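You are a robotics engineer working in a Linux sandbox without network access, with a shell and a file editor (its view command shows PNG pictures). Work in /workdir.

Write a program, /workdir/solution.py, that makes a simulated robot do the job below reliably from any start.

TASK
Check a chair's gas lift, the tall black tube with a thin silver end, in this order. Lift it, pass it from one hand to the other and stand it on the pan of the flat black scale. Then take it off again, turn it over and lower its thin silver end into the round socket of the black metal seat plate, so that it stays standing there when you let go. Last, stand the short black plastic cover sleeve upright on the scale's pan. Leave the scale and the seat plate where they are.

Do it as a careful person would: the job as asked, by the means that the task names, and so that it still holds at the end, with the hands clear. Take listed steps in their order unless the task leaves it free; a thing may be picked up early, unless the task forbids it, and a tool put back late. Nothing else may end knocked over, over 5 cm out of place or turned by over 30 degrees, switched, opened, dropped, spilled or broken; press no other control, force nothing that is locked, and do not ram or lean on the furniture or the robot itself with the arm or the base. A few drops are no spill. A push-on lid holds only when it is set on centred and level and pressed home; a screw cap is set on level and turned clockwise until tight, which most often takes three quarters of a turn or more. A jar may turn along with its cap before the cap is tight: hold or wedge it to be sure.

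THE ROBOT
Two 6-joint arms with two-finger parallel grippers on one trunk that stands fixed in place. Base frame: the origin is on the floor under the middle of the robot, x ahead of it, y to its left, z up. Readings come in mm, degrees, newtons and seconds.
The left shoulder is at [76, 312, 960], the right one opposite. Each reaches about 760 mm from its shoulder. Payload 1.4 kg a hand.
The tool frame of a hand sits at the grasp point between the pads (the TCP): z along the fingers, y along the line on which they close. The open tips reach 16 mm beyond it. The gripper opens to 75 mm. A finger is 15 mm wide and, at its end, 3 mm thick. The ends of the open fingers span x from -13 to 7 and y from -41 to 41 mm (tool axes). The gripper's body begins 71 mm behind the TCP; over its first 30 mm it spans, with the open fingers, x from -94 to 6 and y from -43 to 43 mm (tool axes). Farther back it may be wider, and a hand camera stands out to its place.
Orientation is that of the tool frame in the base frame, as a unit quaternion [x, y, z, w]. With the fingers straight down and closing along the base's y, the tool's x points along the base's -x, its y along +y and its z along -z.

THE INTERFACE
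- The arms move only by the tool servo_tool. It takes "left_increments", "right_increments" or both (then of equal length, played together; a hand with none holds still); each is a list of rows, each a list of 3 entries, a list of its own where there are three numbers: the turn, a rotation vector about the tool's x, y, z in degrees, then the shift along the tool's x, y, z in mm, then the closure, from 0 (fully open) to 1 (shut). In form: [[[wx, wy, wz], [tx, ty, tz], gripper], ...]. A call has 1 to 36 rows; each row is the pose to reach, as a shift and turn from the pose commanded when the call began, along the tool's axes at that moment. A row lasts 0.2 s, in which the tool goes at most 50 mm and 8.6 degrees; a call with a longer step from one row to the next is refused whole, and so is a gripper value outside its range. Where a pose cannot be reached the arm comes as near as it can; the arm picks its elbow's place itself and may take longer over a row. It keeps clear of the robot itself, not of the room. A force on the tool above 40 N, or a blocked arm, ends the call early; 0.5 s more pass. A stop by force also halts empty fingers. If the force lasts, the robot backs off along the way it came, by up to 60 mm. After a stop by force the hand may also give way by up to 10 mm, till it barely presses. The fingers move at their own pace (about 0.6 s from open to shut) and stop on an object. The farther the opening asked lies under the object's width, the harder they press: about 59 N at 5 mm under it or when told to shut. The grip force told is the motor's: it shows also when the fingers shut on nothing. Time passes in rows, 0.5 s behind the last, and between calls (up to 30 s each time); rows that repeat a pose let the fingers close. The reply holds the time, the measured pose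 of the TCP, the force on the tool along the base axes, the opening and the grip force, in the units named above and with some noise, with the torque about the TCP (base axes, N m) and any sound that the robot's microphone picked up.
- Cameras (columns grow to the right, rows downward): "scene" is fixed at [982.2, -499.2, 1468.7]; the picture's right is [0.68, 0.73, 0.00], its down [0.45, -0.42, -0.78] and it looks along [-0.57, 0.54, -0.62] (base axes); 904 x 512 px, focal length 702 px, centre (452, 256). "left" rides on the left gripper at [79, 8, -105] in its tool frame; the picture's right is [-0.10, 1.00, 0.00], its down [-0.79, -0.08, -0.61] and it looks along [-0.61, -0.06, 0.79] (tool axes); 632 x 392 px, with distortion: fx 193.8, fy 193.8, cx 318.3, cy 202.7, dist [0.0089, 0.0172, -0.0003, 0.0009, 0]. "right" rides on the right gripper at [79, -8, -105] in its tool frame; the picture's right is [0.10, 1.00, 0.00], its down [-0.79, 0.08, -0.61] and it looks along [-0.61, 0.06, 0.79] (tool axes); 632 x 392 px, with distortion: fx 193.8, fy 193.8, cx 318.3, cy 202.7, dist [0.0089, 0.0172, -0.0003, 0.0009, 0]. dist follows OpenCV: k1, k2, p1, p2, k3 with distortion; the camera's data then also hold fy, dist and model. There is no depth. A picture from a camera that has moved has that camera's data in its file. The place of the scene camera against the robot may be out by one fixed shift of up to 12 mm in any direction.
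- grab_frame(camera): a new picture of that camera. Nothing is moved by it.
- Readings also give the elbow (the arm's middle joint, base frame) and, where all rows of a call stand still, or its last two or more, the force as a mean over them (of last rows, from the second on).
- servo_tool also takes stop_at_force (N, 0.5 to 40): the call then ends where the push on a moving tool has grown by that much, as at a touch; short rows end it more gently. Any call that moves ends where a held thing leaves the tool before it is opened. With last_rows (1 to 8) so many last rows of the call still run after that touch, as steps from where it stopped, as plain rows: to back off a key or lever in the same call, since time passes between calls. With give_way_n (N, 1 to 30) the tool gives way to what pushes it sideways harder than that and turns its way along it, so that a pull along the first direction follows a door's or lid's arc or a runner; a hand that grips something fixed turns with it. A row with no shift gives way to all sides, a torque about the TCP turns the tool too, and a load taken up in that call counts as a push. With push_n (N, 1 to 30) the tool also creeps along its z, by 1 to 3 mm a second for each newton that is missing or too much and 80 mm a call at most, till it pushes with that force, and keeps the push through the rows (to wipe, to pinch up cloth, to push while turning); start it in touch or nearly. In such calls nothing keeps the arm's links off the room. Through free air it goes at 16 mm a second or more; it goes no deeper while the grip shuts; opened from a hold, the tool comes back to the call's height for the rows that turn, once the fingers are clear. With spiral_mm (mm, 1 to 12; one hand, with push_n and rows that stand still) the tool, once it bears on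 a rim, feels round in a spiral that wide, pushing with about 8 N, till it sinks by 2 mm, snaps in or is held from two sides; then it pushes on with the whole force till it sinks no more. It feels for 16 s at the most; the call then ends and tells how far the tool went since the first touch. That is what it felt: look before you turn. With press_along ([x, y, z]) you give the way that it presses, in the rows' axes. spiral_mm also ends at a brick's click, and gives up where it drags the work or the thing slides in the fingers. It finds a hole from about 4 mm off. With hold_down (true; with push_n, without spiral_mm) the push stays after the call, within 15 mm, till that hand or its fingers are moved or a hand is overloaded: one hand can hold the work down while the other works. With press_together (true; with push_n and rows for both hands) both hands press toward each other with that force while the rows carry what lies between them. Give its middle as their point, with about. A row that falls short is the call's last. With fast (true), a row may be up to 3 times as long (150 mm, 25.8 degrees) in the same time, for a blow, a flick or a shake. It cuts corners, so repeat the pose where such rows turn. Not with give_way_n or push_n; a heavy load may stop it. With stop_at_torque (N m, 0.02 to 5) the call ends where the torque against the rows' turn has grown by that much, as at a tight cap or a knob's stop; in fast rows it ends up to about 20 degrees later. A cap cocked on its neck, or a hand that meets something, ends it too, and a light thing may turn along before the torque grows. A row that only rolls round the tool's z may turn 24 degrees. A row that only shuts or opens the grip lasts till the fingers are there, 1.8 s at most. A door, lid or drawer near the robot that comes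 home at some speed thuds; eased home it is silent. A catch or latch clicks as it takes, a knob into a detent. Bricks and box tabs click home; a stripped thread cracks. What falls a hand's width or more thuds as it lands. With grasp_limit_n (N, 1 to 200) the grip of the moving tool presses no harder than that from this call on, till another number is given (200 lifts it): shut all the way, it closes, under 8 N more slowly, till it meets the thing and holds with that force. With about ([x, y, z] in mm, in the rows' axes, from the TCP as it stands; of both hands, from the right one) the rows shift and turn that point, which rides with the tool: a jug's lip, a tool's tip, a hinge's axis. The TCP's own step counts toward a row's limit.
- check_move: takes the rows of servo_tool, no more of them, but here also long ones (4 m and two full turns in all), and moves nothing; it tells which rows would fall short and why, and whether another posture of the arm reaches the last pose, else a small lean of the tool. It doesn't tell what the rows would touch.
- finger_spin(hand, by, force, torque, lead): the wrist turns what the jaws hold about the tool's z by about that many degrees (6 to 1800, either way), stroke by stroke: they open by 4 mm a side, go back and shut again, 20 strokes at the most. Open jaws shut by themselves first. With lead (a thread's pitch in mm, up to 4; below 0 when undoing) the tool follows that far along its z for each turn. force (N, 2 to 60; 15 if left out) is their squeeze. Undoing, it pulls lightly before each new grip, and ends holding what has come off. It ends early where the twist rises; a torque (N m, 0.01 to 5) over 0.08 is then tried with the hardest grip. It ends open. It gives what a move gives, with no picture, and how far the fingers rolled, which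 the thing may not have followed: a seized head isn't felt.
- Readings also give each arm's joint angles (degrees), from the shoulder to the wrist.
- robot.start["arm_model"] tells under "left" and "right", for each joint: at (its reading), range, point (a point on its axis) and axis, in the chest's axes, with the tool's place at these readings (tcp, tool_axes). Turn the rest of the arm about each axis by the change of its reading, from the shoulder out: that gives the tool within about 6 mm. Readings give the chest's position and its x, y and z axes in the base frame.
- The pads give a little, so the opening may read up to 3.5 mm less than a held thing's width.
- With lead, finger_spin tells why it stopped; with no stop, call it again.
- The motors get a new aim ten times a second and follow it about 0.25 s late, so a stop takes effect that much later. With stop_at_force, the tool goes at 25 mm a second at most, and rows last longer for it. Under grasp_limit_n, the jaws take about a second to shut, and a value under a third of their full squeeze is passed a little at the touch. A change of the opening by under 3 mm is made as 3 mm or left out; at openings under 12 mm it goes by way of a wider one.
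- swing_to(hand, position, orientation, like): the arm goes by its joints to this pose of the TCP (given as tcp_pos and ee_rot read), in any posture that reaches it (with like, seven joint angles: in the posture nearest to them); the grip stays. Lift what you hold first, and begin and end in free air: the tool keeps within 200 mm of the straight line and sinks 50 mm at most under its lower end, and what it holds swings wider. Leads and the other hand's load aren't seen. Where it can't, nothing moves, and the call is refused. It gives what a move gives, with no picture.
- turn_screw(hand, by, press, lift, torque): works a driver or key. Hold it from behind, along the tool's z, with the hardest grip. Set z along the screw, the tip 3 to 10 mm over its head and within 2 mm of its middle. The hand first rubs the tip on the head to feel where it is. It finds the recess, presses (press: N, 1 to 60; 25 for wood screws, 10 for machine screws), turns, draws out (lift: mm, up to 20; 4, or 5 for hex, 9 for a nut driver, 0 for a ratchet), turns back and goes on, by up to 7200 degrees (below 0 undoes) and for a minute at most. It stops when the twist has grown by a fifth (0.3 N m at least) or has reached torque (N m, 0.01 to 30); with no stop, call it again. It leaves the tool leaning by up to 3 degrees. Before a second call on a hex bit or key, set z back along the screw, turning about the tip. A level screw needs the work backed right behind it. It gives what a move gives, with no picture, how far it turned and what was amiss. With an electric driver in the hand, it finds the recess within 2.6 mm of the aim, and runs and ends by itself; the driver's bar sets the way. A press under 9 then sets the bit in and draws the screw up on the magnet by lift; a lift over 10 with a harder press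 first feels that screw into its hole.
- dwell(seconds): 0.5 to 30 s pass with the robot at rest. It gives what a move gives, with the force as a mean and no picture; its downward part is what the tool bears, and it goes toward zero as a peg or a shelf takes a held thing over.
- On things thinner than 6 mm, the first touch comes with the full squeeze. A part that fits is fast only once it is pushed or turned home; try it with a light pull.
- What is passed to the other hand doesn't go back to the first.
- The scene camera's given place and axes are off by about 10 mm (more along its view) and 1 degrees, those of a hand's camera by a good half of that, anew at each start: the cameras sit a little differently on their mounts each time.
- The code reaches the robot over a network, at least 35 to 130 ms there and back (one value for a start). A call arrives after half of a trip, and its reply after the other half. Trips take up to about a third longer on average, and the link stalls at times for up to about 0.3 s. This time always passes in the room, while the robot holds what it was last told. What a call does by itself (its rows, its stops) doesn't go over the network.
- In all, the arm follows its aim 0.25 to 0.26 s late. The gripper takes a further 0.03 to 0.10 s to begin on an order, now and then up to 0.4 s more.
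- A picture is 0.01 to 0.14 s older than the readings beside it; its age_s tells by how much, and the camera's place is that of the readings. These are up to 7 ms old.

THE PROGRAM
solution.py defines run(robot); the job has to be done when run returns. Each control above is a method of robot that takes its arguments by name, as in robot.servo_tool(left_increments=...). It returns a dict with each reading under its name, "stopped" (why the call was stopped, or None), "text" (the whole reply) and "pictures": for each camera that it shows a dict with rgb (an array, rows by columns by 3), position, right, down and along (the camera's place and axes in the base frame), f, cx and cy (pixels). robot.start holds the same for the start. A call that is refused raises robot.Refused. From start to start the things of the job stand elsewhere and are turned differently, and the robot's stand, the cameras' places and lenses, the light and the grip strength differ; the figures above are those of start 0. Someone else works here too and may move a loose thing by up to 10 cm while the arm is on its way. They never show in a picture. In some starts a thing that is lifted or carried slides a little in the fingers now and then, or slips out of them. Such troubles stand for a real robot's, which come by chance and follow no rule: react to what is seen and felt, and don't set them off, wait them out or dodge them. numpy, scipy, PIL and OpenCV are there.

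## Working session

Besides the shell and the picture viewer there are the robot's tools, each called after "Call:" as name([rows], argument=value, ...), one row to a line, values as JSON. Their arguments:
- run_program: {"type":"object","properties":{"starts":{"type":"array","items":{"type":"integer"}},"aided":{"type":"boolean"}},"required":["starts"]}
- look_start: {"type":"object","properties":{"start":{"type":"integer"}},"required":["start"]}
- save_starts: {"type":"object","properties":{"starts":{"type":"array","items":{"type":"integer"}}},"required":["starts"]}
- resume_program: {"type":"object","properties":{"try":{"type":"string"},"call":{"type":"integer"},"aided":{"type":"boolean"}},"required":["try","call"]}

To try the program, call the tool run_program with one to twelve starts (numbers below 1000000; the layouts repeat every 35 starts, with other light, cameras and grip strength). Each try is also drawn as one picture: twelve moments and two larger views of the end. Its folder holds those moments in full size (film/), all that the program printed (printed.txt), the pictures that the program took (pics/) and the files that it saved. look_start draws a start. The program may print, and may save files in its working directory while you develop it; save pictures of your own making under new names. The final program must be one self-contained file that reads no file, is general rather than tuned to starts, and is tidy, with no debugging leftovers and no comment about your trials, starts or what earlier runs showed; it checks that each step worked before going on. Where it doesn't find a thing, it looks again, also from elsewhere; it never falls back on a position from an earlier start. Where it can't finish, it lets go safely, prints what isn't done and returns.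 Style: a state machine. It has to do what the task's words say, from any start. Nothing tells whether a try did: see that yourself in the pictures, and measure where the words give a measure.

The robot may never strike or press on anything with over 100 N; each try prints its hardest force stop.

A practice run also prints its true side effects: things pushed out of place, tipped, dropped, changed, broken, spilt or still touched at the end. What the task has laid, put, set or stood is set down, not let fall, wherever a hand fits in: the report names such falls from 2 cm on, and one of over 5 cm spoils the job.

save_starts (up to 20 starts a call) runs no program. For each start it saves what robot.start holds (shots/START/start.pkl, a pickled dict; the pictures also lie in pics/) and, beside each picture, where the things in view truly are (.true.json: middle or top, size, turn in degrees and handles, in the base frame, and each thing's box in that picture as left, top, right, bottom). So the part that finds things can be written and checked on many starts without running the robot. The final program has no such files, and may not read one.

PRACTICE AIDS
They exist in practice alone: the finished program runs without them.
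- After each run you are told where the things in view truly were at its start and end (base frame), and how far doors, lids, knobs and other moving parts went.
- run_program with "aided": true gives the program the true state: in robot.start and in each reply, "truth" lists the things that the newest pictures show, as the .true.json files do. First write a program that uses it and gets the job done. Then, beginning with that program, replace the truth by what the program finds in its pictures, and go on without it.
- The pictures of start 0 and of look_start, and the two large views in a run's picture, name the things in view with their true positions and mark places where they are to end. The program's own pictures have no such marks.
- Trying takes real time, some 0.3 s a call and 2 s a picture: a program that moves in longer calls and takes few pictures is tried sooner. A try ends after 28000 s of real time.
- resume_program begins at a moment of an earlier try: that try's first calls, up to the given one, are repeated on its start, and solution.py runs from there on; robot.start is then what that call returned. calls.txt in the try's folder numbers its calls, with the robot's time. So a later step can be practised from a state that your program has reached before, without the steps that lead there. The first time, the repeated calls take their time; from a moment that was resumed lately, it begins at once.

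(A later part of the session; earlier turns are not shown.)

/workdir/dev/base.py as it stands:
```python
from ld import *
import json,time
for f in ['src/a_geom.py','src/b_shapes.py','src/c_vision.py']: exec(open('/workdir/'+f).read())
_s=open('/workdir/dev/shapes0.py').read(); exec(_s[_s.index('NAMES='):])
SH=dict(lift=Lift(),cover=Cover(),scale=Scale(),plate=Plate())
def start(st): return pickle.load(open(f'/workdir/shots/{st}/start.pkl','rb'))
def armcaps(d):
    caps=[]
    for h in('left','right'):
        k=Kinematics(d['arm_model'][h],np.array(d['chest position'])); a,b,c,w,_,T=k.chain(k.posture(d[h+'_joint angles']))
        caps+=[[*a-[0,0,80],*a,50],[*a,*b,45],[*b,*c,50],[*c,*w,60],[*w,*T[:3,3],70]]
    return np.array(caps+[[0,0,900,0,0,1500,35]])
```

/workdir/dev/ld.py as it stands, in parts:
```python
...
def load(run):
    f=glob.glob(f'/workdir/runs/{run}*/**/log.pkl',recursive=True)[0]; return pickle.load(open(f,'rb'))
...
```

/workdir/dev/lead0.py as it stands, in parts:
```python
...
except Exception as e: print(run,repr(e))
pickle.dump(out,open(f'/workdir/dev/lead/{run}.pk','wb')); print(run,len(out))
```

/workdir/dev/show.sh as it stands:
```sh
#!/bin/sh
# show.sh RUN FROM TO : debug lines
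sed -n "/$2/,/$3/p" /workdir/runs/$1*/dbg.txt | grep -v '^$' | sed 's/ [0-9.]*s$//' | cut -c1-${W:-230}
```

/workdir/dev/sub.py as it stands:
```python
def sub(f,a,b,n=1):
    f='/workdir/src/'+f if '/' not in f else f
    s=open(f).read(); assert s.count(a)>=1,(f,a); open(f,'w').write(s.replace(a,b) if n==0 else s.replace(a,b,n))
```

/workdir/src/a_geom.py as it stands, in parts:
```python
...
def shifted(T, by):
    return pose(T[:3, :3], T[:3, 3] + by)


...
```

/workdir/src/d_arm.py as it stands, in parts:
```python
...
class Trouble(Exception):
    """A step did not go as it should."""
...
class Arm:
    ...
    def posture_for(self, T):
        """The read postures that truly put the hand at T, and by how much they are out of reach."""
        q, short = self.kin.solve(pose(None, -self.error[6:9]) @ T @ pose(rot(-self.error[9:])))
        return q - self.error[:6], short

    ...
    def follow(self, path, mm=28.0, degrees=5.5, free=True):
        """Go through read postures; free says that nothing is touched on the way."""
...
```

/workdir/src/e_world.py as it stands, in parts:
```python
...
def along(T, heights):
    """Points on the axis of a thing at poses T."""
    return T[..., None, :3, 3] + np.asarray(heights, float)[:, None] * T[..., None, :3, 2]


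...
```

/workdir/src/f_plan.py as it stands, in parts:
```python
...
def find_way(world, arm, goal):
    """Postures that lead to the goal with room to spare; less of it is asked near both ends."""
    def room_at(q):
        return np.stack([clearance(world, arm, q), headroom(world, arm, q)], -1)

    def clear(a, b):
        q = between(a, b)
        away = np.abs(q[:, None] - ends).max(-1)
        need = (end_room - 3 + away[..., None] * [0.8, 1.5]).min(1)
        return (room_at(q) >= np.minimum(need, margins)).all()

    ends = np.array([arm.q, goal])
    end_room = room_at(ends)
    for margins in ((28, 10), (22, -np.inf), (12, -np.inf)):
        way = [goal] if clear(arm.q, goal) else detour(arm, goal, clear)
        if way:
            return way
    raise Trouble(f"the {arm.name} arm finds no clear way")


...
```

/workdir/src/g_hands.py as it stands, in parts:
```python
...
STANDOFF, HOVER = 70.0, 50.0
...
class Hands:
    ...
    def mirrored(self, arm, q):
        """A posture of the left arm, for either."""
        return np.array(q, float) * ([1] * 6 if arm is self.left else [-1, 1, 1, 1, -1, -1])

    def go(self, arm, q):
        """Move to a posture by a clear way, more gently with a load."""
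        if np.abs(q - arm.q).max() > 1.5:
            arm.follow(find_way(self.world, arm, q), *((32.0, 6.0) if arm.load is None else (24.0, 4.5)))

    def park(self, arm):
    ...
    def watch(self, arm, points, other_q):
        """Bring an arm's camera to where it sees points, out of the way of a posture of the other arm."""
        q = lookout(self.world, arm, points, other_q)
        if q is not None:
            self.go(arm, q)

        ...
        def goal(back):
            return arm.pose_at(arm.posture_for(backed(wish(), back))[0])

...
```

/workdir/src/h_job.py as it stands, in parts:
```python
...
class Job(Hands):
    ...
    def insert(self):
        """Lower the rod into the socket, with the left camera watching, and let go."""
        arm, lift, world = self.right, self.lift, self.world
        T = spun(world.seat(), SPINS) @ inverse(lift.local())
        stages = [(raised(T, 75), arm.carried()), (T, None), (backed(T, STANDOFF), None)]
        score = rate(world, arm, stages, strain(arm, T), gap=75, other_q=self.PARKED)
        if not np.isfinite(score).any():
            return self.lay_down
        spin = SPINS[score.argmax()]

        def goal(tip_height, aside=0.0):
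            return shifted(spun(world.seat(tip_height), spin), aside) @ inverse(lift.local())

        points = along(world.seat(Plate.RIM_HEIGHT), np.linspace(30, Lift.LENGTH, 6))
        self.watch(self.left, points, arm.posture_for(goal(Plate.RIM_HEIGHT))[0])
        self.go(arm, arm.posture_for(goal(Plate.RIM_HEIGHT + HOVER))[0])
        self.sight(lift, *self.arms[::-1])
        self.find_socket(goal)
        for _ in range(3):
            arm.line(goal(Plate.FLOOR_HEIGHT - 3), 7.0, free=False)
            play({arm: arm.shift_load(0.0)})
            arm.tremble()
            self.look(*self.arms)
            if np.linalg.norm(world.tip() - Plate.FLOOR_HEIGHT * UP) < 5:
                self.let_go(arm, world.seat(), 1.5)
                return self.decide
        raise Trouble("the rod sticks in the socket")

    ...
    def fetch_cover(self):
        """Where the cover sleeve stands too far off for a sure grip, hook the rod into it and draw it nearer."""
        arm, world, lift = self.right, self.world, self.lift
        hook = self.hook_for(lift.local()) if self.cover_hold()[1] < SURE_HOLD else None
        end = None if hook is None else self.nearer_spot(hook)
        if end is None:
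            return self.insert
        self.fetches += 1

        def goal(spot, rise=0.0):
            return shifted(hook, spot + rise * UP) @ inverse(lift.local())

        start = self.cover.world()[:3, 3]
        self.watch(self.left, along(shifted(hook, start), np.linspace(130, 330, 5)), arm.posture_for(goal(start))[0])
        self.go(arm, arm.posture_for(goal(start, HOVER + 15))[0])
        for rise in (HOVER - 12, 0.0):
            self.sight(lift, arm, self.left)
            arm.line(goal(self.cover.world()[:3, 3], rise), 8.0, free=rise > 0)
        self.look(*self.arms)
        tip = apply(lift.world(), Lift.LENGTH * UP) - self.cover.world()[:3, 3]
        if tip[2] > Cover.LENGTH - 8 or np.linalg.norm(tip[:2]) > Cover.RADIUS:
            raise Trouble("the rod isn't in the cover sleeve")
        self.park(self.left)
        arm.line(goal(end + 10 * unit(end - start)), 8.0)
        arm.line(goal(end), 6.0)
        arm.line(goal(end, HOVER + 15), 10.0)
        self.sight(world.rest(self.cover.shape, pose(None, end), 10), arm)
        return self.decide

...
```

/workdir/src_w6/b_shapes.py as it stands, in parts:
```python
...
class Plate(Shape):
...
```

```bash
cd /workdir; cat > /tmp/e.py <<'E'
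import sys; sys.path.insert(0,'/workdir/dev')
from sub import sub
sub('h_job.py','''        self.watch(self.left, points, arm.posture_for(goal(Plate.RIM_HEIGHT))[0])
        self.go(arm, arm.posture_for(goal(Plate.RIM_HEIGHT + HOVER))[0])
''','''        self.go(arm, arm.posture_for(goal(Plate.RIM_HEIGHT + HOVER))[0])
        self.watch(self.left, points, arm.posture_for(goal(Plate.RIM_HEIGHT))[0])
''')
sub('h_job.py','''        self.watch(self.left, along(shifted(hook, start), np.linspace(130, 330, 5)), arm.posture_for(goal(start))[0])
        self.go(arm, arm.posture_for(goal(start, HOVER + 15))[0])
''','''        self.go(arm, arm.posture_for(goal(start, HOVER + 15))[0])
        self.watch(self.left, along(shifted(hook, start), np.linspace(130, 330, 5)), arm.posture_for(goal(start))[0])
''')
sub('g_hands.py','''        """Move to a posture by a clear way, more gently with a load."""
        if np.abs(q - arm.q).max() > 1.5:
            arm.follow(find_way(self.world, arm, q), *((32.0, 6.0) if arm.load is None else (24.0, 4.5)))
''','''        """Move to a posture by a clear way, more gently with a load; an idle arm makes room if need be."""
        if np.abs(q - arm.q).max() < 1.5:
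            return
        way = find_way(self.world, arm, q)
        if way is None and arm.other.load is None:
            aside = find_way(self.world, arm.other, self.mirrored(arm.other, self.PARKED))
            if aside is not None:
                arm.other.follow(aside)
                way = find_way(self.world, arm, q)
        if way is None:
            raise Trouble(f"the {arm.name} arm finds no clear way")
        arm.follow(way, *((32.0, 6.0) if arm.load is None else (24.0, 4.5)))
''')
sub('f_plan.py','''            return way
    raise Trouble(f"the {arm.name} arm finds no clear way")''','''            return way
    return None''')
sub('f_plan.py','"""Postures that lead to the goal with room to spare; less of it is asked near both ends."""','"""Postures that lead to the goal with room to spare, or None; less room is asked near both ends."""')
E
python3 /tmp/e.py; cd dev;  echo 0 2 9 13 | xargs -P 2 -n 1 python3 fake.py; cd ..; sh dev/mk.sh
```

```text
0 l:235/40/6 e43 | r:128/18/-2 e39 | @472,40 e39 c0 | r:128/18/-2 e39 | @513,-474 e24 | r:112/-11/-2 e18 | FETCH [-70.  59.] lean 153 | @401,-254 e15 | l:51/26/3 e15 | @472,40 e34 c0 11s
2 l:235/40/6 e34 | r:128/18/-2 e42 | @458,11 e35 c0 | r:128/18/-2 e35 | @361,-670 e23 | r:112/-18/-2 e18 | FETCH [-49. -40.] lean 168 | @478,-269 e27 | r:51/26/3 e14 | @458,19 e38 c8 11s
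13 l:235/40/6 e40 | r:128/18/-2 e33 | @540,40 e34 c0 | r:128/18/-2 e34 | @395,-331 e29 | r:112/-18/-2 e27 | FETCH [-58.  21.] lean 150 | @514,-145 e41 | l:51/26/3 e14 | @540,40 e36 c0 10s
9 l:235/40/6 e32 | r:128/18/-2 e35 | @542,-10 e37 c0 | r:128/18/-2 e37 | @492,-494 e18 | r:112/-18/-2 e19 | FETCH [-59.  57.] lean 168 | @435,-271 e22 | l:51/26/3 e14 | @542,-10 e33 c0 11s
```

Call:
run_program(starts=[70,89,48,46], aided=true)

```text
start 70: the program ran to its end; ended at 584 s after 328 calls; force stops 0; side effects: none; picture: runs/023_start70/film.png
truly, at the start (base frame, mm): gas lift middle [431.0, 230.0, 860.0], turned -27.0 degrees; parts scale pan top [472.0, 40.0, 733.0], turned -90.0 degrees; gas lift socket top [401.0, -255.0, 746.0], turned -82.0 degrees; gas lift cover middle [800.0, 103.0, 746.0], turned 116.0 degrees; parts scale tare button middle [368.0, -15.0, 734.0], slid to -0.0 (shut 0.0, open 2.0); tilt tension knob middle [497.0, -241.0, 764.0], turned to 0.0 degrees (shut 0.0, open 720.0); seat plate middle [446.0, -248.0, 746.0], turned -82.0 degrees; parts scale middle [454.0, 40.0, 724.0], turned -90.0 degrees; height lever middle [427.0, -434.0, 746.0], turned to -0.0 degrees (shut 0.0, open 6.0)
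truly, at the end (base frame, mm): gas lift middle [402.0, -254.0, 889.0], turned 121.0 degrees; parts scale pan top [472.0, 40.0, 733.0], turned -90.0 degrees; gas lift socket top [402.0, -254.0, 746.0], turned -82.0 degrees; gas lift cover middle [480.0, 36.0, 764.0], turned 97.0 degrees; height lever middle [427.0, -433.0, 746.0], turned to -0.0 degrees (shut 0.0, open 6.0)
truly, parts that move: parts scale tare button slides from 0 (shut) to 2 (open) mm: -0 at the start, -0 to -0 on the way, -0 at the end; tilt tension knob turns from 0 (shut) to 720 (open) degrees: 0 at the start, 0 to 0 on the way, 0 at the end; height lever turns from 0 (shut) to 6 (open) degrees: -0 at the start, -0 to -0 on the way, -0 at the end; inner sleeve of the cover slides from 0 (shut) to 46 (open) mm: -0 at the start, -0 to -0 on the way, -0 at the end; middle sleeve of the cover slides from 0 (shut) to 46 (open) mm: -0 at the start, -0 to -0 on the way, -0 at the end; driver bit turns from 0 (shut) to 360 (open) degrees: -0 at the start, -0 to -0 on the way, -0 at the end; direction slide slides from 0 (shut) to 12 (open) mm: 0 at the start, 0 to 0 on the way, 0 at the end; top drawer slides from 0 (shut) to 380 (open) mm: 0 at the start, 0 to 0 on the way, 0 at the end
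OK

start 89: the program ran to its end; ended at 383 s after 189 calls; force stops 0; side effects: none; picture: runs/023_start89/film.png
truly, at the start (base frame, mm): gas lift middle [520.0, 117.0, 860.0], turned -113.0 degrees; parts scale pan top [508.0, -123.0, 733.0], turned -90.0 degrees; gas lift socket top [567.0, -411.0, 746.0], turned 10.0 degrees; gas lift cover middle [799.0, -155.0, 746.0], turned -25.0 degrees; parts scale tare button middle [404.0, -178.0, 734.0], slid to -0.0 (shut 0.0, open 2.0); parts scale middle [490.0, -123.0, 724.0], turned -90.0 degrees; tilt tension knob middle [549.0, -316.0, 764.0], turned to 0.0 degrees (shut 0.0, open 720.0); seat plate middle [559.0, -367.0, 746.0], turned 10.0 degrees
truly, at the end (base frame, mm): gas lift middle [567.0, -411.0, 891.0], turned 180.0 degrees; parts scale pan top [508.0, -123.0, 733.0], turned -90.0 degrees; gas lift socket top [567.0, -411.0, 746.0], turned 10.0 degrees; gas lift cover middle [516.0, -121.0, 764.0], turned -4.0 degrees
truly, parts that move: parts scale tare button slides from 0 (shut) to 2 (open) mm: -0 at the start, -0 to -0 on the way, -0 at the end; tilt tension knob turns from 0 (shut) to 720 (open) degrees: 0 at the start, 0 to 0 on the way, 0 at the end; inner sleeve of the cover slides from 0 (shut) to 46 (open) mm: -0 at the start, -0 to -0 on the way, -0 at the end; middle sleeve of the cover slides from 0 (shut) to 46 (open) mm: -0 at the start, -0 to -0 on the way, -0 at the end; front right armrest hole slides from 0 (shut) to 0 (open) mm: -0 at the start, -0 to -0 on the way, -0 at the end; height lever turns from 0 (shut) to 6 (open) degrees: -0 at the start, -0 to -0 on the way, -0 at the end; top drawer slides from 0 (shut) to 380 (open)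 mm: 0 at the start, 0 to 0 on the way, 0 at the end; driver bit turns from 0 (shut) to 360 (open) degrees: -0 at the start, -0 to -0 on the way, -0 at the end
OK

start 48: the program ran to its end; ended at 380 s after 201 calls; force stops 0; side effects: none; picture: runs/023_start48/film.png
truly, at the start (base frame, mm): gas lift middle [451.0, 172.0, 860.0], turned 151.0 degrees; parts scale pan top [540.0, 40.0, 733.0], turned -90.0 degrees; gas lift socket top [514.0, -145.0, 746.0], turned -90.0 degrees; gas lift cover middle [788.0, 121.0, 746.0], turned -48.0 degrees; parts scale tare button middle [436.0, -15.0, 734.0], slid to -0.0 (shut 0.0, open 2.0); parts scale middle [522.0, 40.0, 724.0], turned -90.0 degrees; seat plate middle [559.0, -145.0, 746.0], turned -90.0 degrees; tilt tension knob middle [611.0, -145.0, 764.0], turned to 0.0 degrees (shut 0.0, open 720.0); height lever middle [514.0, -326.0, 746.0], turned to -0.0 degrees (shut 0.0, open 6.0)
truly, at the end (base frame, mm): gas lift middle [514.0, -145.0, 890.0], turned -25.0 degrees; parts scale pan top [540.0, 40.0, 733.0], turned -90.0 degrees; gas lift socket top [514.0, -145.0, 746.0], turned -90.0 degrees; gas lift cover middle [546.0, 32.0, 764.0], turned -68.0 degrees
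truly, parts that move: parts scale tare button slides from 0 (shut) to 2 (open) mm: -0 at the start, -0 to -0 on the way, -0 at the end; tilt tension knob turns from 0 (shut) to 720 (open) degrees: 0 at the start, 0 to 0 on the way, 0 at the end; height lever turns from 0 (shut) to 6 (open) degrees: -0 at the start, -0 to -0 on the way, -0 at the end; inner sleeve of the cover slides from 0 (shut) to 46 (open) mm: -0 at the start, -0 to -0 on the way, -0 at the end; middle sleeve of the cover slides from 0 (shut) to 46 (open) mm: -0 at the start, -0 to -0 on the way, -0 at the end; pack release turns from 0 (shut) to 12 (open) degrees: -0 at the start, -0 to -0 on the way, -0 at the end
OK

start 46: the program ran to its end; ended at 459 s after 231 calls; force stops 0; side effects: none; picture: runs/023_start46/film.png
truly, at the start (base frame, mm): gas lift middle [411.0, 218.0, 860.0], turned -108.0 degrees; parts scale pan top [493.0, 40.0, 733.0], turned -90.0 degrees; gas lift socket top [415.0, -256.0, 746.0], turned -16.0 degrees; gas lift cover middle [730.0, -67.0, 746.0], turned 85.0 degrees; tilt tension knob middle [443.0, -163.0, 764.0], turned to 0.0 degrees (shut 0.0, open 720.0); seat plate middle [428.0, -213.0, 746.0], turned -16.0 degrees; parts scale tare button middle [389.0, -15.0, 734.0], slid to -0.0 (shut 0.0, open 2.0); parts scale middle [475.0, 40.0, 724.0], turned -90.0 degrees; height lever middle [589.0, -307.0, 746.0], turned to -0.0 degrees (shut 0.0, open 6.0)
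truly, at the end (base frame, mm): gas lift middle [416.0, -256.0, 892.0], turned 178.0 degrees; gas lift socket top [416.0, -257.0, 746.0], turned -16.0 degrees; gas lift cover middle [497.0, 44.0, 764.0], turned 118.0 degrees
truly, parts that move: tilt tension knob turns from 0 (shut) to 720 (open) degrees: 0 at the start, 0 to 0 on the way, 0 at the end; parts scale tare button slides from 0 (shut) to 2 (open) mm: -0 at the start, -0 to -0 on the way, -0 at the end; height lever turns from 0 (shut) to 6 (open) degrees: -0 at the start, -0 to -0 on the way, -0 at the end; inner sleeve of the cover slides from 0 (shut) to 46 (open) mm: -0 at the start, -0 to -0 on the way, -0 at the end; middle sleeve of the cover slides from 0 (shut) to 46 (open) mm: -0 at the start, -0 to -0 on the way, -0 at the end; top drawer slides from 0 (shut) to 380 (open) mm: 0 at the start, 0 to 0 on the way, 0 at the end; pack release turns from 0 (shut) to 12 (open) degrees: -0 at the start, -0 to -0 on the way, -0 at the end; spray bottle trigger turns from 0 (shut) to 20 (open) degrees: -0 at the start, -0 to -0 on the way, -0 at the end
OK
```

```bash
cd /workdir; for s in 70 89 48 46; do echo == $s; W=190 sh dev/show.sh 023_start$s 'STATE fetch' 'STATE insert' | head -24; grep -c 'tip' runs/023_start$s/dbg.txt; grep STATE runs/023_start$s/dbg.txt | awk '{printf "%s:%s ",$2,$3}'; echo; done
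```

```text
== 70
STATE fetch_cover 218 t 356.2
  hold left -inf None
  hold right -inf None
  220 go r 3 [28, 63, -31, -39, 1, 1] [2.2 -2.0 4.7][0.3 -0.5 -0.1]
  221 go l 1 [-12, 59, -36, 17, 13, -5] [0.2 -0.6 -4.0][0.1 0.3 -0.1]
  L224 srl se:93/-/- sc:90/-/- ga:80/66/85 co:97/-/91 | [732.3 63.2 962.4] t144.5 err [-1.7 3.2 -4.6] 144 s119 dip-28 dep-10
  225 line r [0.3 0.1 1.0][0.2 0.2 -0.3]
  L228 srl se:93/-/- sc:91/-/- ga:79/78/83 co:96/-/90 | [729.9 67.1 929.7] t143.6 err [-2.1 4.1 -3.3] 144 s119 dip-28 dep-11
  229 line r [1.1 -2.2 -0.3][-0.2 -0.4 -0.3]
  L232 slr se:93/-/- sc:90/-/- ga:76/49/82 co:98/89/- | [731.6 64.2 890.1] t143.9 err [-0.4 1.2 -1.9] 144 s119 dip-28 dep-11
  233 go l 1 [42, -15, 0, 85, 0, 0] [-0.8 -1.1 0.5][0.1 -0.1 -0.1]
  234 line r [1.4 -2.3 5.4][0.1 -1.1 -0.3]
  235 line r [-0.5 -0.3 -4.2][-0.3 0.3 -0.2]
  236 line r [0.7 -0.3 -2.2][0.2 0.4 0.2]
  L238 sr se:93/- sc:94/- ga:87/72 co:97/- | [647.7 135.1 951.0] t145.2 err [-3.3 1.1 -0.0] 145 s119 dip-27 dep-10
STATE fetch_cover 238 t 416.3
  hold left -2.9 [3.0 0.0 51.0] dip 26
  hold right -inf None
STATE insert 238 t 416.3
13
survey:0 chart:7 take_lift:13 pass_over:31 weigh:55 take_lift:71 lay_down:85 take_lift:101 lay_down:119 take_lift:132 lay_down:146 take_lift:160 lay_down:174 take_lift:187 fetch_cover:218 fetch_cover:238 insert:238 take_cover:290 stand_cover:308 inspect:323 
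== 89
STATE fetch_cover 119 t 223.1
  hold left -inf None
  hold right -17.8 [-15.0 0.0 60.0] dip 21
STATE insert 119 t 223.1
7
survey:0 chart:7 take_lift:13 pass_over:31 weigh:54 take_lift:71 lay_down:85 take_lift:100 fetch_cover:119 insert:119 take_cover:150 stand_cover:170 inspect:185 
== 48
STATE fetch_cover 123 t 222.3
  hold left -16.7 [-15.0 0.0 60.0] dip 21
  hold right -inf None
STATE insert 123 t 222.3
8
survey:0 search:5 chart:11 take_lift:17 pass_over:39 weigh:63 take_lift:79 lay_down:93 take_lift:108 fetch_cover:123 insert:123 take_cover:157 stand_cover:176 inspect:196 
== 46
STATE fetch_cover 124 t 228.5
  hold left -50.2 [-28.0 0.0 64.5] dip 18
  hold right -23.9 [-15.0 0.0 60.0] dip 21
  126 go r 3 [20, 47, -27, -8, -1, 1] [0.5 1.3 -1.0][0.2 -0.1 -0.1]
  128 go l 1 [-18, 48, -24, 6, -23, 15] [1.4 2.2 -1.4][0.4 -0.1 -0.0]
  L131 srl se:95/-/91 sc:97/-/- ga:78/79/93 co:97/-/95 | [711.5 -69.6 976.7] t175.6 err [0.5 -0.6 3.7] 176 s115 dip-18 dep-1 tip [306.2 193.2 117.1]
  132 line r [1.0 -1.0 3.5][-0.1 -0.2 -0.1] tip [317.4 187.8 98.6]
  L135 srl se:94/-/91 sc:97/-/- ga:81/77/94 co:97/-/95 | [716.3 -70.6 957.8] t174.0 err [0.3 -1.6 3.8] 174 s115 dip-18 dep-1 tip [315.8 190.8 98.6]
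  136 line r [-1.0 0.6 -2.9][-0.1 0.4 -0.0] tip [313.6 189.3 54.0]
  L139 slr se:94/94/- sc:96/-/- ga:78/93/84 co:98/96/- | [714.1 -72.4 912.9] t174.5 err [0.1 -1.4 2.9] 174 s115 dip-18 dep0 tip [312.4 189.0 53.6]
  141 go l 1 [42, -15, 0, 85, 0, 0] [1.2 0.7 0.6][0.2 -0.6 0.0]
  142 line r [-0.2 1.0 2.2][0.3 -0.2 0.2] tip [226.3 191.2 59.3]
  143 line r [-1.6 1.1 -2.9][-0.0 0.2 0.3] tip [234.0 190.2 54.1]
  144 line r [0.6 -0.7 -1.5][-0.1 0.2 0.1] tip [236.1 188.0 120.5]
  L146 sr se:95/- sc:96/- ga:56/71 co:99/- | [637.8 -71.7 979.1] t171.2 err [0.8 0.3 2.1] 174 s115 dip-21 dep1 tip [244.2 191.7 120.9]
STATE fetch_cover 146 t 289.0
  hold left -20.5 [-15.0 0.0 60.0] dip 21
  hold right -2.2 [3.0 0.0 40.0] dip 34
STATE insert 146 t 289.0
20
survey:0 chart:9 take_lift:15 pass_over:33 weigh:61 take_lift:77 lay_down:91 take_lift:107 fetch_cover:124 fetch_cover:146 insert:146 take_cover:193 stand_cover:212 inspect:226 
```

```bash
cd /workdir; W=190 sh dev/show.sh 023_start70 'STATE lay_down' 'STATE fetch' | grep -v ' line ' | head -90
```

```text
STATE lay_down 85 t 147.5
  88 go r 4 [-41, 60, -28, 61, 18, 81] [0.6 0.4 -1.9][-0.4 0.2 0.4]
  L90 sr se:97/64 sc:94/- ga:95/91 co:98/- | [462.4 -546.8 781.5] t89.2 err [-0.6 5.2 -4.5] 89 s127 dip17 dep-5
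  L93 sr se:98/59 sc:94/- ga:92/94 co:98/- | [456.2 -551.5 755.1] t89.1 err [0.2 5.5 -2.9] 90 s128 dip17 dep-5
  L97 sr se:97/78 sc:94/- ga:88/92 co:98/- | [457.3 -553.3 739.3] t88.8 err [0.3 4.7 -0.7] 90 s127 dip18 dep-6
  98 grip r 0.0 74.5
  L101 sr se:94/66 sc:95/- ga:75/92 co:98/- | [452.6 -553.2 739.8] t90.0 err [-1.4 2.8 -0.2] 90
STATE take_lift 101 t 183.2
  hold right -inf None
  hold right -1.2 [-2.0 0.0 128.0] dip 18
  102 go r 1 [-46, 60, -31, 65, 18, 76] [2.4 -1.5 2.2][-0.4 -0.4 -0.2]
  L104 sr se:94/57 sc:94/- ga:80/93 co:98/- | [452.7 -553.2 739.8] t90.0 err [-1.3 2.8 -0.2] 90
  L107 sr se:96/59 sc:94/- ga:75/93 co:98/- | [452.9 -553.3 739.8] t90.0 err [-1.1 2.7 -0.2] 90
  L110 sr se:97/57 sc:94/- ga:83/88 co:98/- | [453.4 -553.3 739.8] t90.0 err [-0.6 2.7 -0.2] 90
  L114 sr se:97/56 sc:94/- ga:84/94 co:98/- | [453.5 -553.3 739.8] t90.0 err [-0.5 2.7 -0.2] 90
  115 grip r 1.0 49.1
  L119 sr se:98/64 sc:94/- ga:97/90 co:98/- | [453.2 -554.7 788.9] t90.3 err [0.2 0.3 -0.1] 90 s128 dip17 dep-1
STATE lay_down 119 t 209.2
  L121 sr se:98/71 sc:94/- ga:99/90 co:98/- | [453.4 -554.2 788.7] t90.0 err [0.4 0.8 -0.3] 90 s129 dip18 dep-1
  L124 sr se:98/85 sc:94/- ga:93/95 co:98/- | [455.9 -551.3 752.8] t88.9 err [0.9 2.7 -0.2] 90 s131 dip18 dep-1
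  L128 sr se:98/88 sc:94/- ga:88/95 co:98/- | [457.5 -550.7 739.7] t89.0 err [0.5 3.3 -0.3] 90 s132 dip19 dep-1
  129 grip r 0.0 75.1
  L132 sr se:94/58 sc:94/- ga:82/91 co:98/- | [450.0 -547.6 739.8] t90.0 err [-1.0 3.4 -0.2] 90
STATE take_lift 132 t 228.8
  hold right -inf None
  hold right -1.8 [-2.0 0.0 128.0] dip 18
  133 go r 1 [-45, 58, -26, 63, 18, 77] [0.9 -0.2 0.6][0.2 0.2 0.2]
  L135 sr se:94/58 sc:94/- ga:88/90 co:98/- | [450.0 -547.8 739.8] t90.0 err [-1.0 3.2 -0.2] 90
  L138 sr se:95/59 sc:94/- ga:85/90 co:98/- | [450.1 -547.9 739.8] t90.0 err [-0.9 3.1 -0.2] 90
  L141 sr se:97/53 sc:94/- ga:87/87 co:98/- | [450.4 -548.0 739.8] t90.0 err [-0.6 3.0 -0.2] 90
  142 grip r 1.0 49.1
  L146 sr se:96/48 sc:94/- ga:96/91 co:98/- | [449.8 -551.3 790.8] t90.5 err [-0.2 -0.3 0.8] 90 s127 dip17 dep-1
STATE lay_down 146 t 248.0
  147 go r 1 [-42, 59, -25, 59, 18, 80] [-2.3 -0.1 -1.0][0.3 0.0 0.1]
  L149 sr se:98/62 sc:94/- ga:97/93 co:98/- | [454.4 -551.7 788.8] t90.1 err [-0.6 0.3 -0.2] 90 s127 dip17 dep-0
  L152 sr se:98/68 sc:94/- ga:92/94 co:98/- | [455.8 -548.8 751.3] t89.5 err [-0.2 1.2 0.3] 90 s129 dip18 dep-0
  L156 sr se:98/76 sc:94/- ga:90/96 co:98/- | [459.6 -549.5 739.5] t89.8 err [-0.4 2.5 -0.5] 90 s130 dip18 dep-0
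  157 grip r 0.0 75.1
  L160 sr se:94/59 sc:95/- ga:89/93 co:98/- | [457.0 -548.4 739.8] t90.0 err [-2.0 2.6 -0.2] 90
STATE take_lift 160 t 270.1
  hold right -inf None
  hold right -1.0 [-2.0 0.0 128.0] dip 18
  161 go r 1 [-45, 59, -29, 63, 18, 77] [0.5 -1.1 0.6][-0.2 -0.2 -0.4]
  L163 sr se:94/58 sc:94/- ga:90/91 co:98/- | [456.9 -548.4 739.8] t90.0 err [-2.1 2.6 -0.2] 90
  L166 sr se:97/57 sc:95/- ga:87/91 co:98/- | [457.2 -548.4 739.8] t90.0 err [-1.8 2.6 -0.2] 90
  L169 sr se:98/55 sc:94/- ga:87/90 co:98/- | [457.5 -548.5 739.8] t90.0 err [-1.5 2.5 -0.2] 90
  170 grip r 1.0 49.1
  L174 sr se:98/55 sc:94/- ga:96/93 co:98/- | [458.5 -552.0 792.0] t90.3 err [-0.5 0.0 1.0] 90 s127 dip18 dep-1
STATE lay_down 174 t 289.2
  L176 sr se:98/61 sc:94/- ga:98/94 co:98/- | [458.6 -551.6 791.6] t90.2 err [-0.4 0.4 0.6] 90 s127 dip18 dep-1
  L179 sr se:97/66 sc:94/- ga:92/93 co:98/- | [455.5 -548.5 753.3] t89.6 err [-0.5 1.5 0.3] 90 s129 dip18 dep-1
  L183 sr se:98/83 sc:94/- ga:89/94 co:98/- | [456.9 -548.6 739.8] t89.2 err [-0.1 3.4 -0.2] 90 s130 dip19 dep-1
  184 grip r 0.0 75.1
  L187 sr se:94/59 sc:94/- ga:91/93 co:98/- | [461.5 -552.2 739.8] t90.0 err [-1.5 2.8 -0.2] 90
STATE take_lift 187 t 308.9
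  hold right -24.4 [-2.0 -0.0 112.0] dip -27
  189 go r 3 [-11, 60, -25, 58, -28, -66] [0.7 -0.3 -1.7][0.1 0.1 0.1]
  L191 sr se:93/80 sc:-/- ga:85/65 co:98/- | [461.6 -552.7 739.8] t90.0 err [-1.4 2.3 -0.2] 90
  L194 sr se:94/87 sc:90/- ga:81/43 co:98/- | [461.3 -553.6 739.8] t90.0 err [-1.7 1.4 -0.2] 90
  L196 sr se:94/89 sc:90/- ga:77/65 co:98/- | [461.2 -554.0 739.8] t90.0 err [-1.8 1.0 -0.2] 90
  L199 sr se:94/89 sc:92/- ga:74/73 co:98/- | [461.0 -554.4 739.8] t90.0 err [-2.0 0.6 -0.2] 90
  find gas lift 0.55 [563.6 -399.9 739.8][-0.5 -0.9 0.0]
  find gas lift 0.54 [563.1 -401.0 739.8][-0.5 -0.9 0.0]
  find gas lift 0.81 [544.8 -436.4 739.8][-0.5 -0.9 0.0]
  L203 sr se:94/89 sc:92/- ga:18/8 co:98/- | [461.0 -554.4 739.8] t90.0 err [-14.0 7.6 -0.2] 90
  find gas lift 0.54 [563.2 -400.7 739.8][-0.5 -0.9 0.0]
  L205 sr se:95/84 sc:92/- ga:15/51 co:98/- | [461.1 -554.4 739.8] t90.0 err [-13.9 7.6 -0.2] 90
  find gas lift 0.51 [558.7 -440.8 739.8][-0.5 -0.9 0.0]
  L207 sr se:94/86 sc:92/- ga:14/53 co:98/- | [461.3 -554.4 739.8] t90.0 err [-13.7 7.6 -0.2] 90
  L211 sr se:94/87 sc:92/- ga:16/53 co:98/- | [461.4 -554.4 739.8] t90.0 err [-13.6 7.6 -0.2] 90
  find gas lift 0.56 [429.6 -640.4 739.8][0.5 0.9 0.0]
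  L213 sr se:94/88 sc:93/- ga:16/54 co:98/- | [461.6 -554.5 739.8] t90.0 err [-13.4 7.5 -0.2] 90
  214 grip r 1.0 49.7
  reconsidered
  L218 sr se:94/92 sc:93/- ga:83/74 co:98/- | [466.8 -556.7 782.6] t90.2 err [-2.2 3.3 -5.4] 90 s119 dip-29 dep-9
STATE fetch_cover 218 t 356.2
```

```bash
cd /workdir; W=190 sh dev/show.sh 023_start70 'STATE take_lift 187' 'STATE fetch' | grep  ' line \|L2'; cat dev/replay.py; python3 - <<'E'
import cv2,numpy as np
ims=[cv2.imread(f'/workdir/runs/023_start70/v{n}.jpg') for n in (199,203,205)]
cv2.imwrite('/tmp/a.png',np.vstack(ims))
E
```

```text
  192 line r [0.5 0.8 2.5][0.1 -0.3 -0.3]
  197 line r [6.6 1.2 4.4][-0.3 -1.0 0.5]
  200 line r [0.4 -0.7 -0.6][-0.0 -0.3 0.1]
  201 line r [10.6 -1.0 8.7][-1.0 -1.7 0.6]
  L203 sr se:94/89 sc:92/- ga:18/8 co:98/- | [461.0 -554.4 739.8] t90.0 err [-14.0 7.6 -0.2] 90
  L205 sr se:95/84 sc:92/- ga:15/51 co:98/- | [461.1 -554.4 739.8] t90.0 err [-13.9 7.6 -0.2] 90
  L207 sr se:94/86 sc:92/- ga:14/53 co:98/- | [461.3 -554.4 739.8] t90.0 err [-13.7 7.6 -0.2] 90
  208 line r [-1.2 1.4 -0.3][0.2 0.4 0.1]
  209 line r [2.2 -1.7 1.5][-0.3 -0.2 0.2]
  L211 sr se:94/87 sc:92/- ga:16/53 co:98/- | [461.4 -554.4 739.8] t90.0 err [-13.6 7.6 -0.2] 90
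  L213 sr se:94/88 sc:93/- ga:16/54 co:98/- | [461.6 -554.5 739.8] t90.0 err [-13.4 7.5 -0.2] 90
  216 line r [-2.1 1.4 -1.8][0.2 0.9 0.1]
  L218 sr se:94/92 sc:93/- ga:83/74 co:98/- | [466.8 -556.7 782.6] t90.2 err [-2.2 3.3 -5.4] 90 s119 dip-29 dep-9
"""replay(run): runs the current sources against the logged replies; returns the job at the point of divergence/end"""
from base import *
import sys,os,traceback
class End(Exception): pass
class Replay:
    class Refused(Exception): pass
    def __init__(s,log,stop=None): s.all=log; s.start=log[0][2]; s.log=[log[0]]; s.stop=stop or len(log)
    def __getattr__(s,name):
        def g(**k):
            i=len(s.log)
            if i>=min(len(s.all),s.stop): raise End(f'end at {i}')
            if s.all[i][0]!=name or (name=='grab_frame' and s.all[i][1]!=k): raise End(f'diverged at {i}: {name} vs {s.all[i][0]}')
            s.log.append(s.all[i]); return s.all[i][2]
        return g
def replay(run,stop=None,own=True,hooks=False):
    d=glob.glob(f'/workdir/runs/{run}*')[0]
    src=open(d+'/solution.py').read() if own else open('/workdir/solution.py').read()
    if not hooks: src=src[:src.index('# ---- development hooks')]
    G={}; os.makedirs('/tmp/rp',exist_ok=True); os.chdir('/tmp/rp'); open('/tmp/rp/sol.py','w').write(src); exec(compile(src,'/tmp/rp/sol.py','exec'),G)
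    r=Replay(load(run),stop); J=G['Job'](r); loc=[]
    try: J.run()
    except Exception as e:
        print('replay:',repr(e)); loc=[f.f_locals for f,_ in traceback.walk_tb(e.__traceback__)]
    return J,G,loc
```

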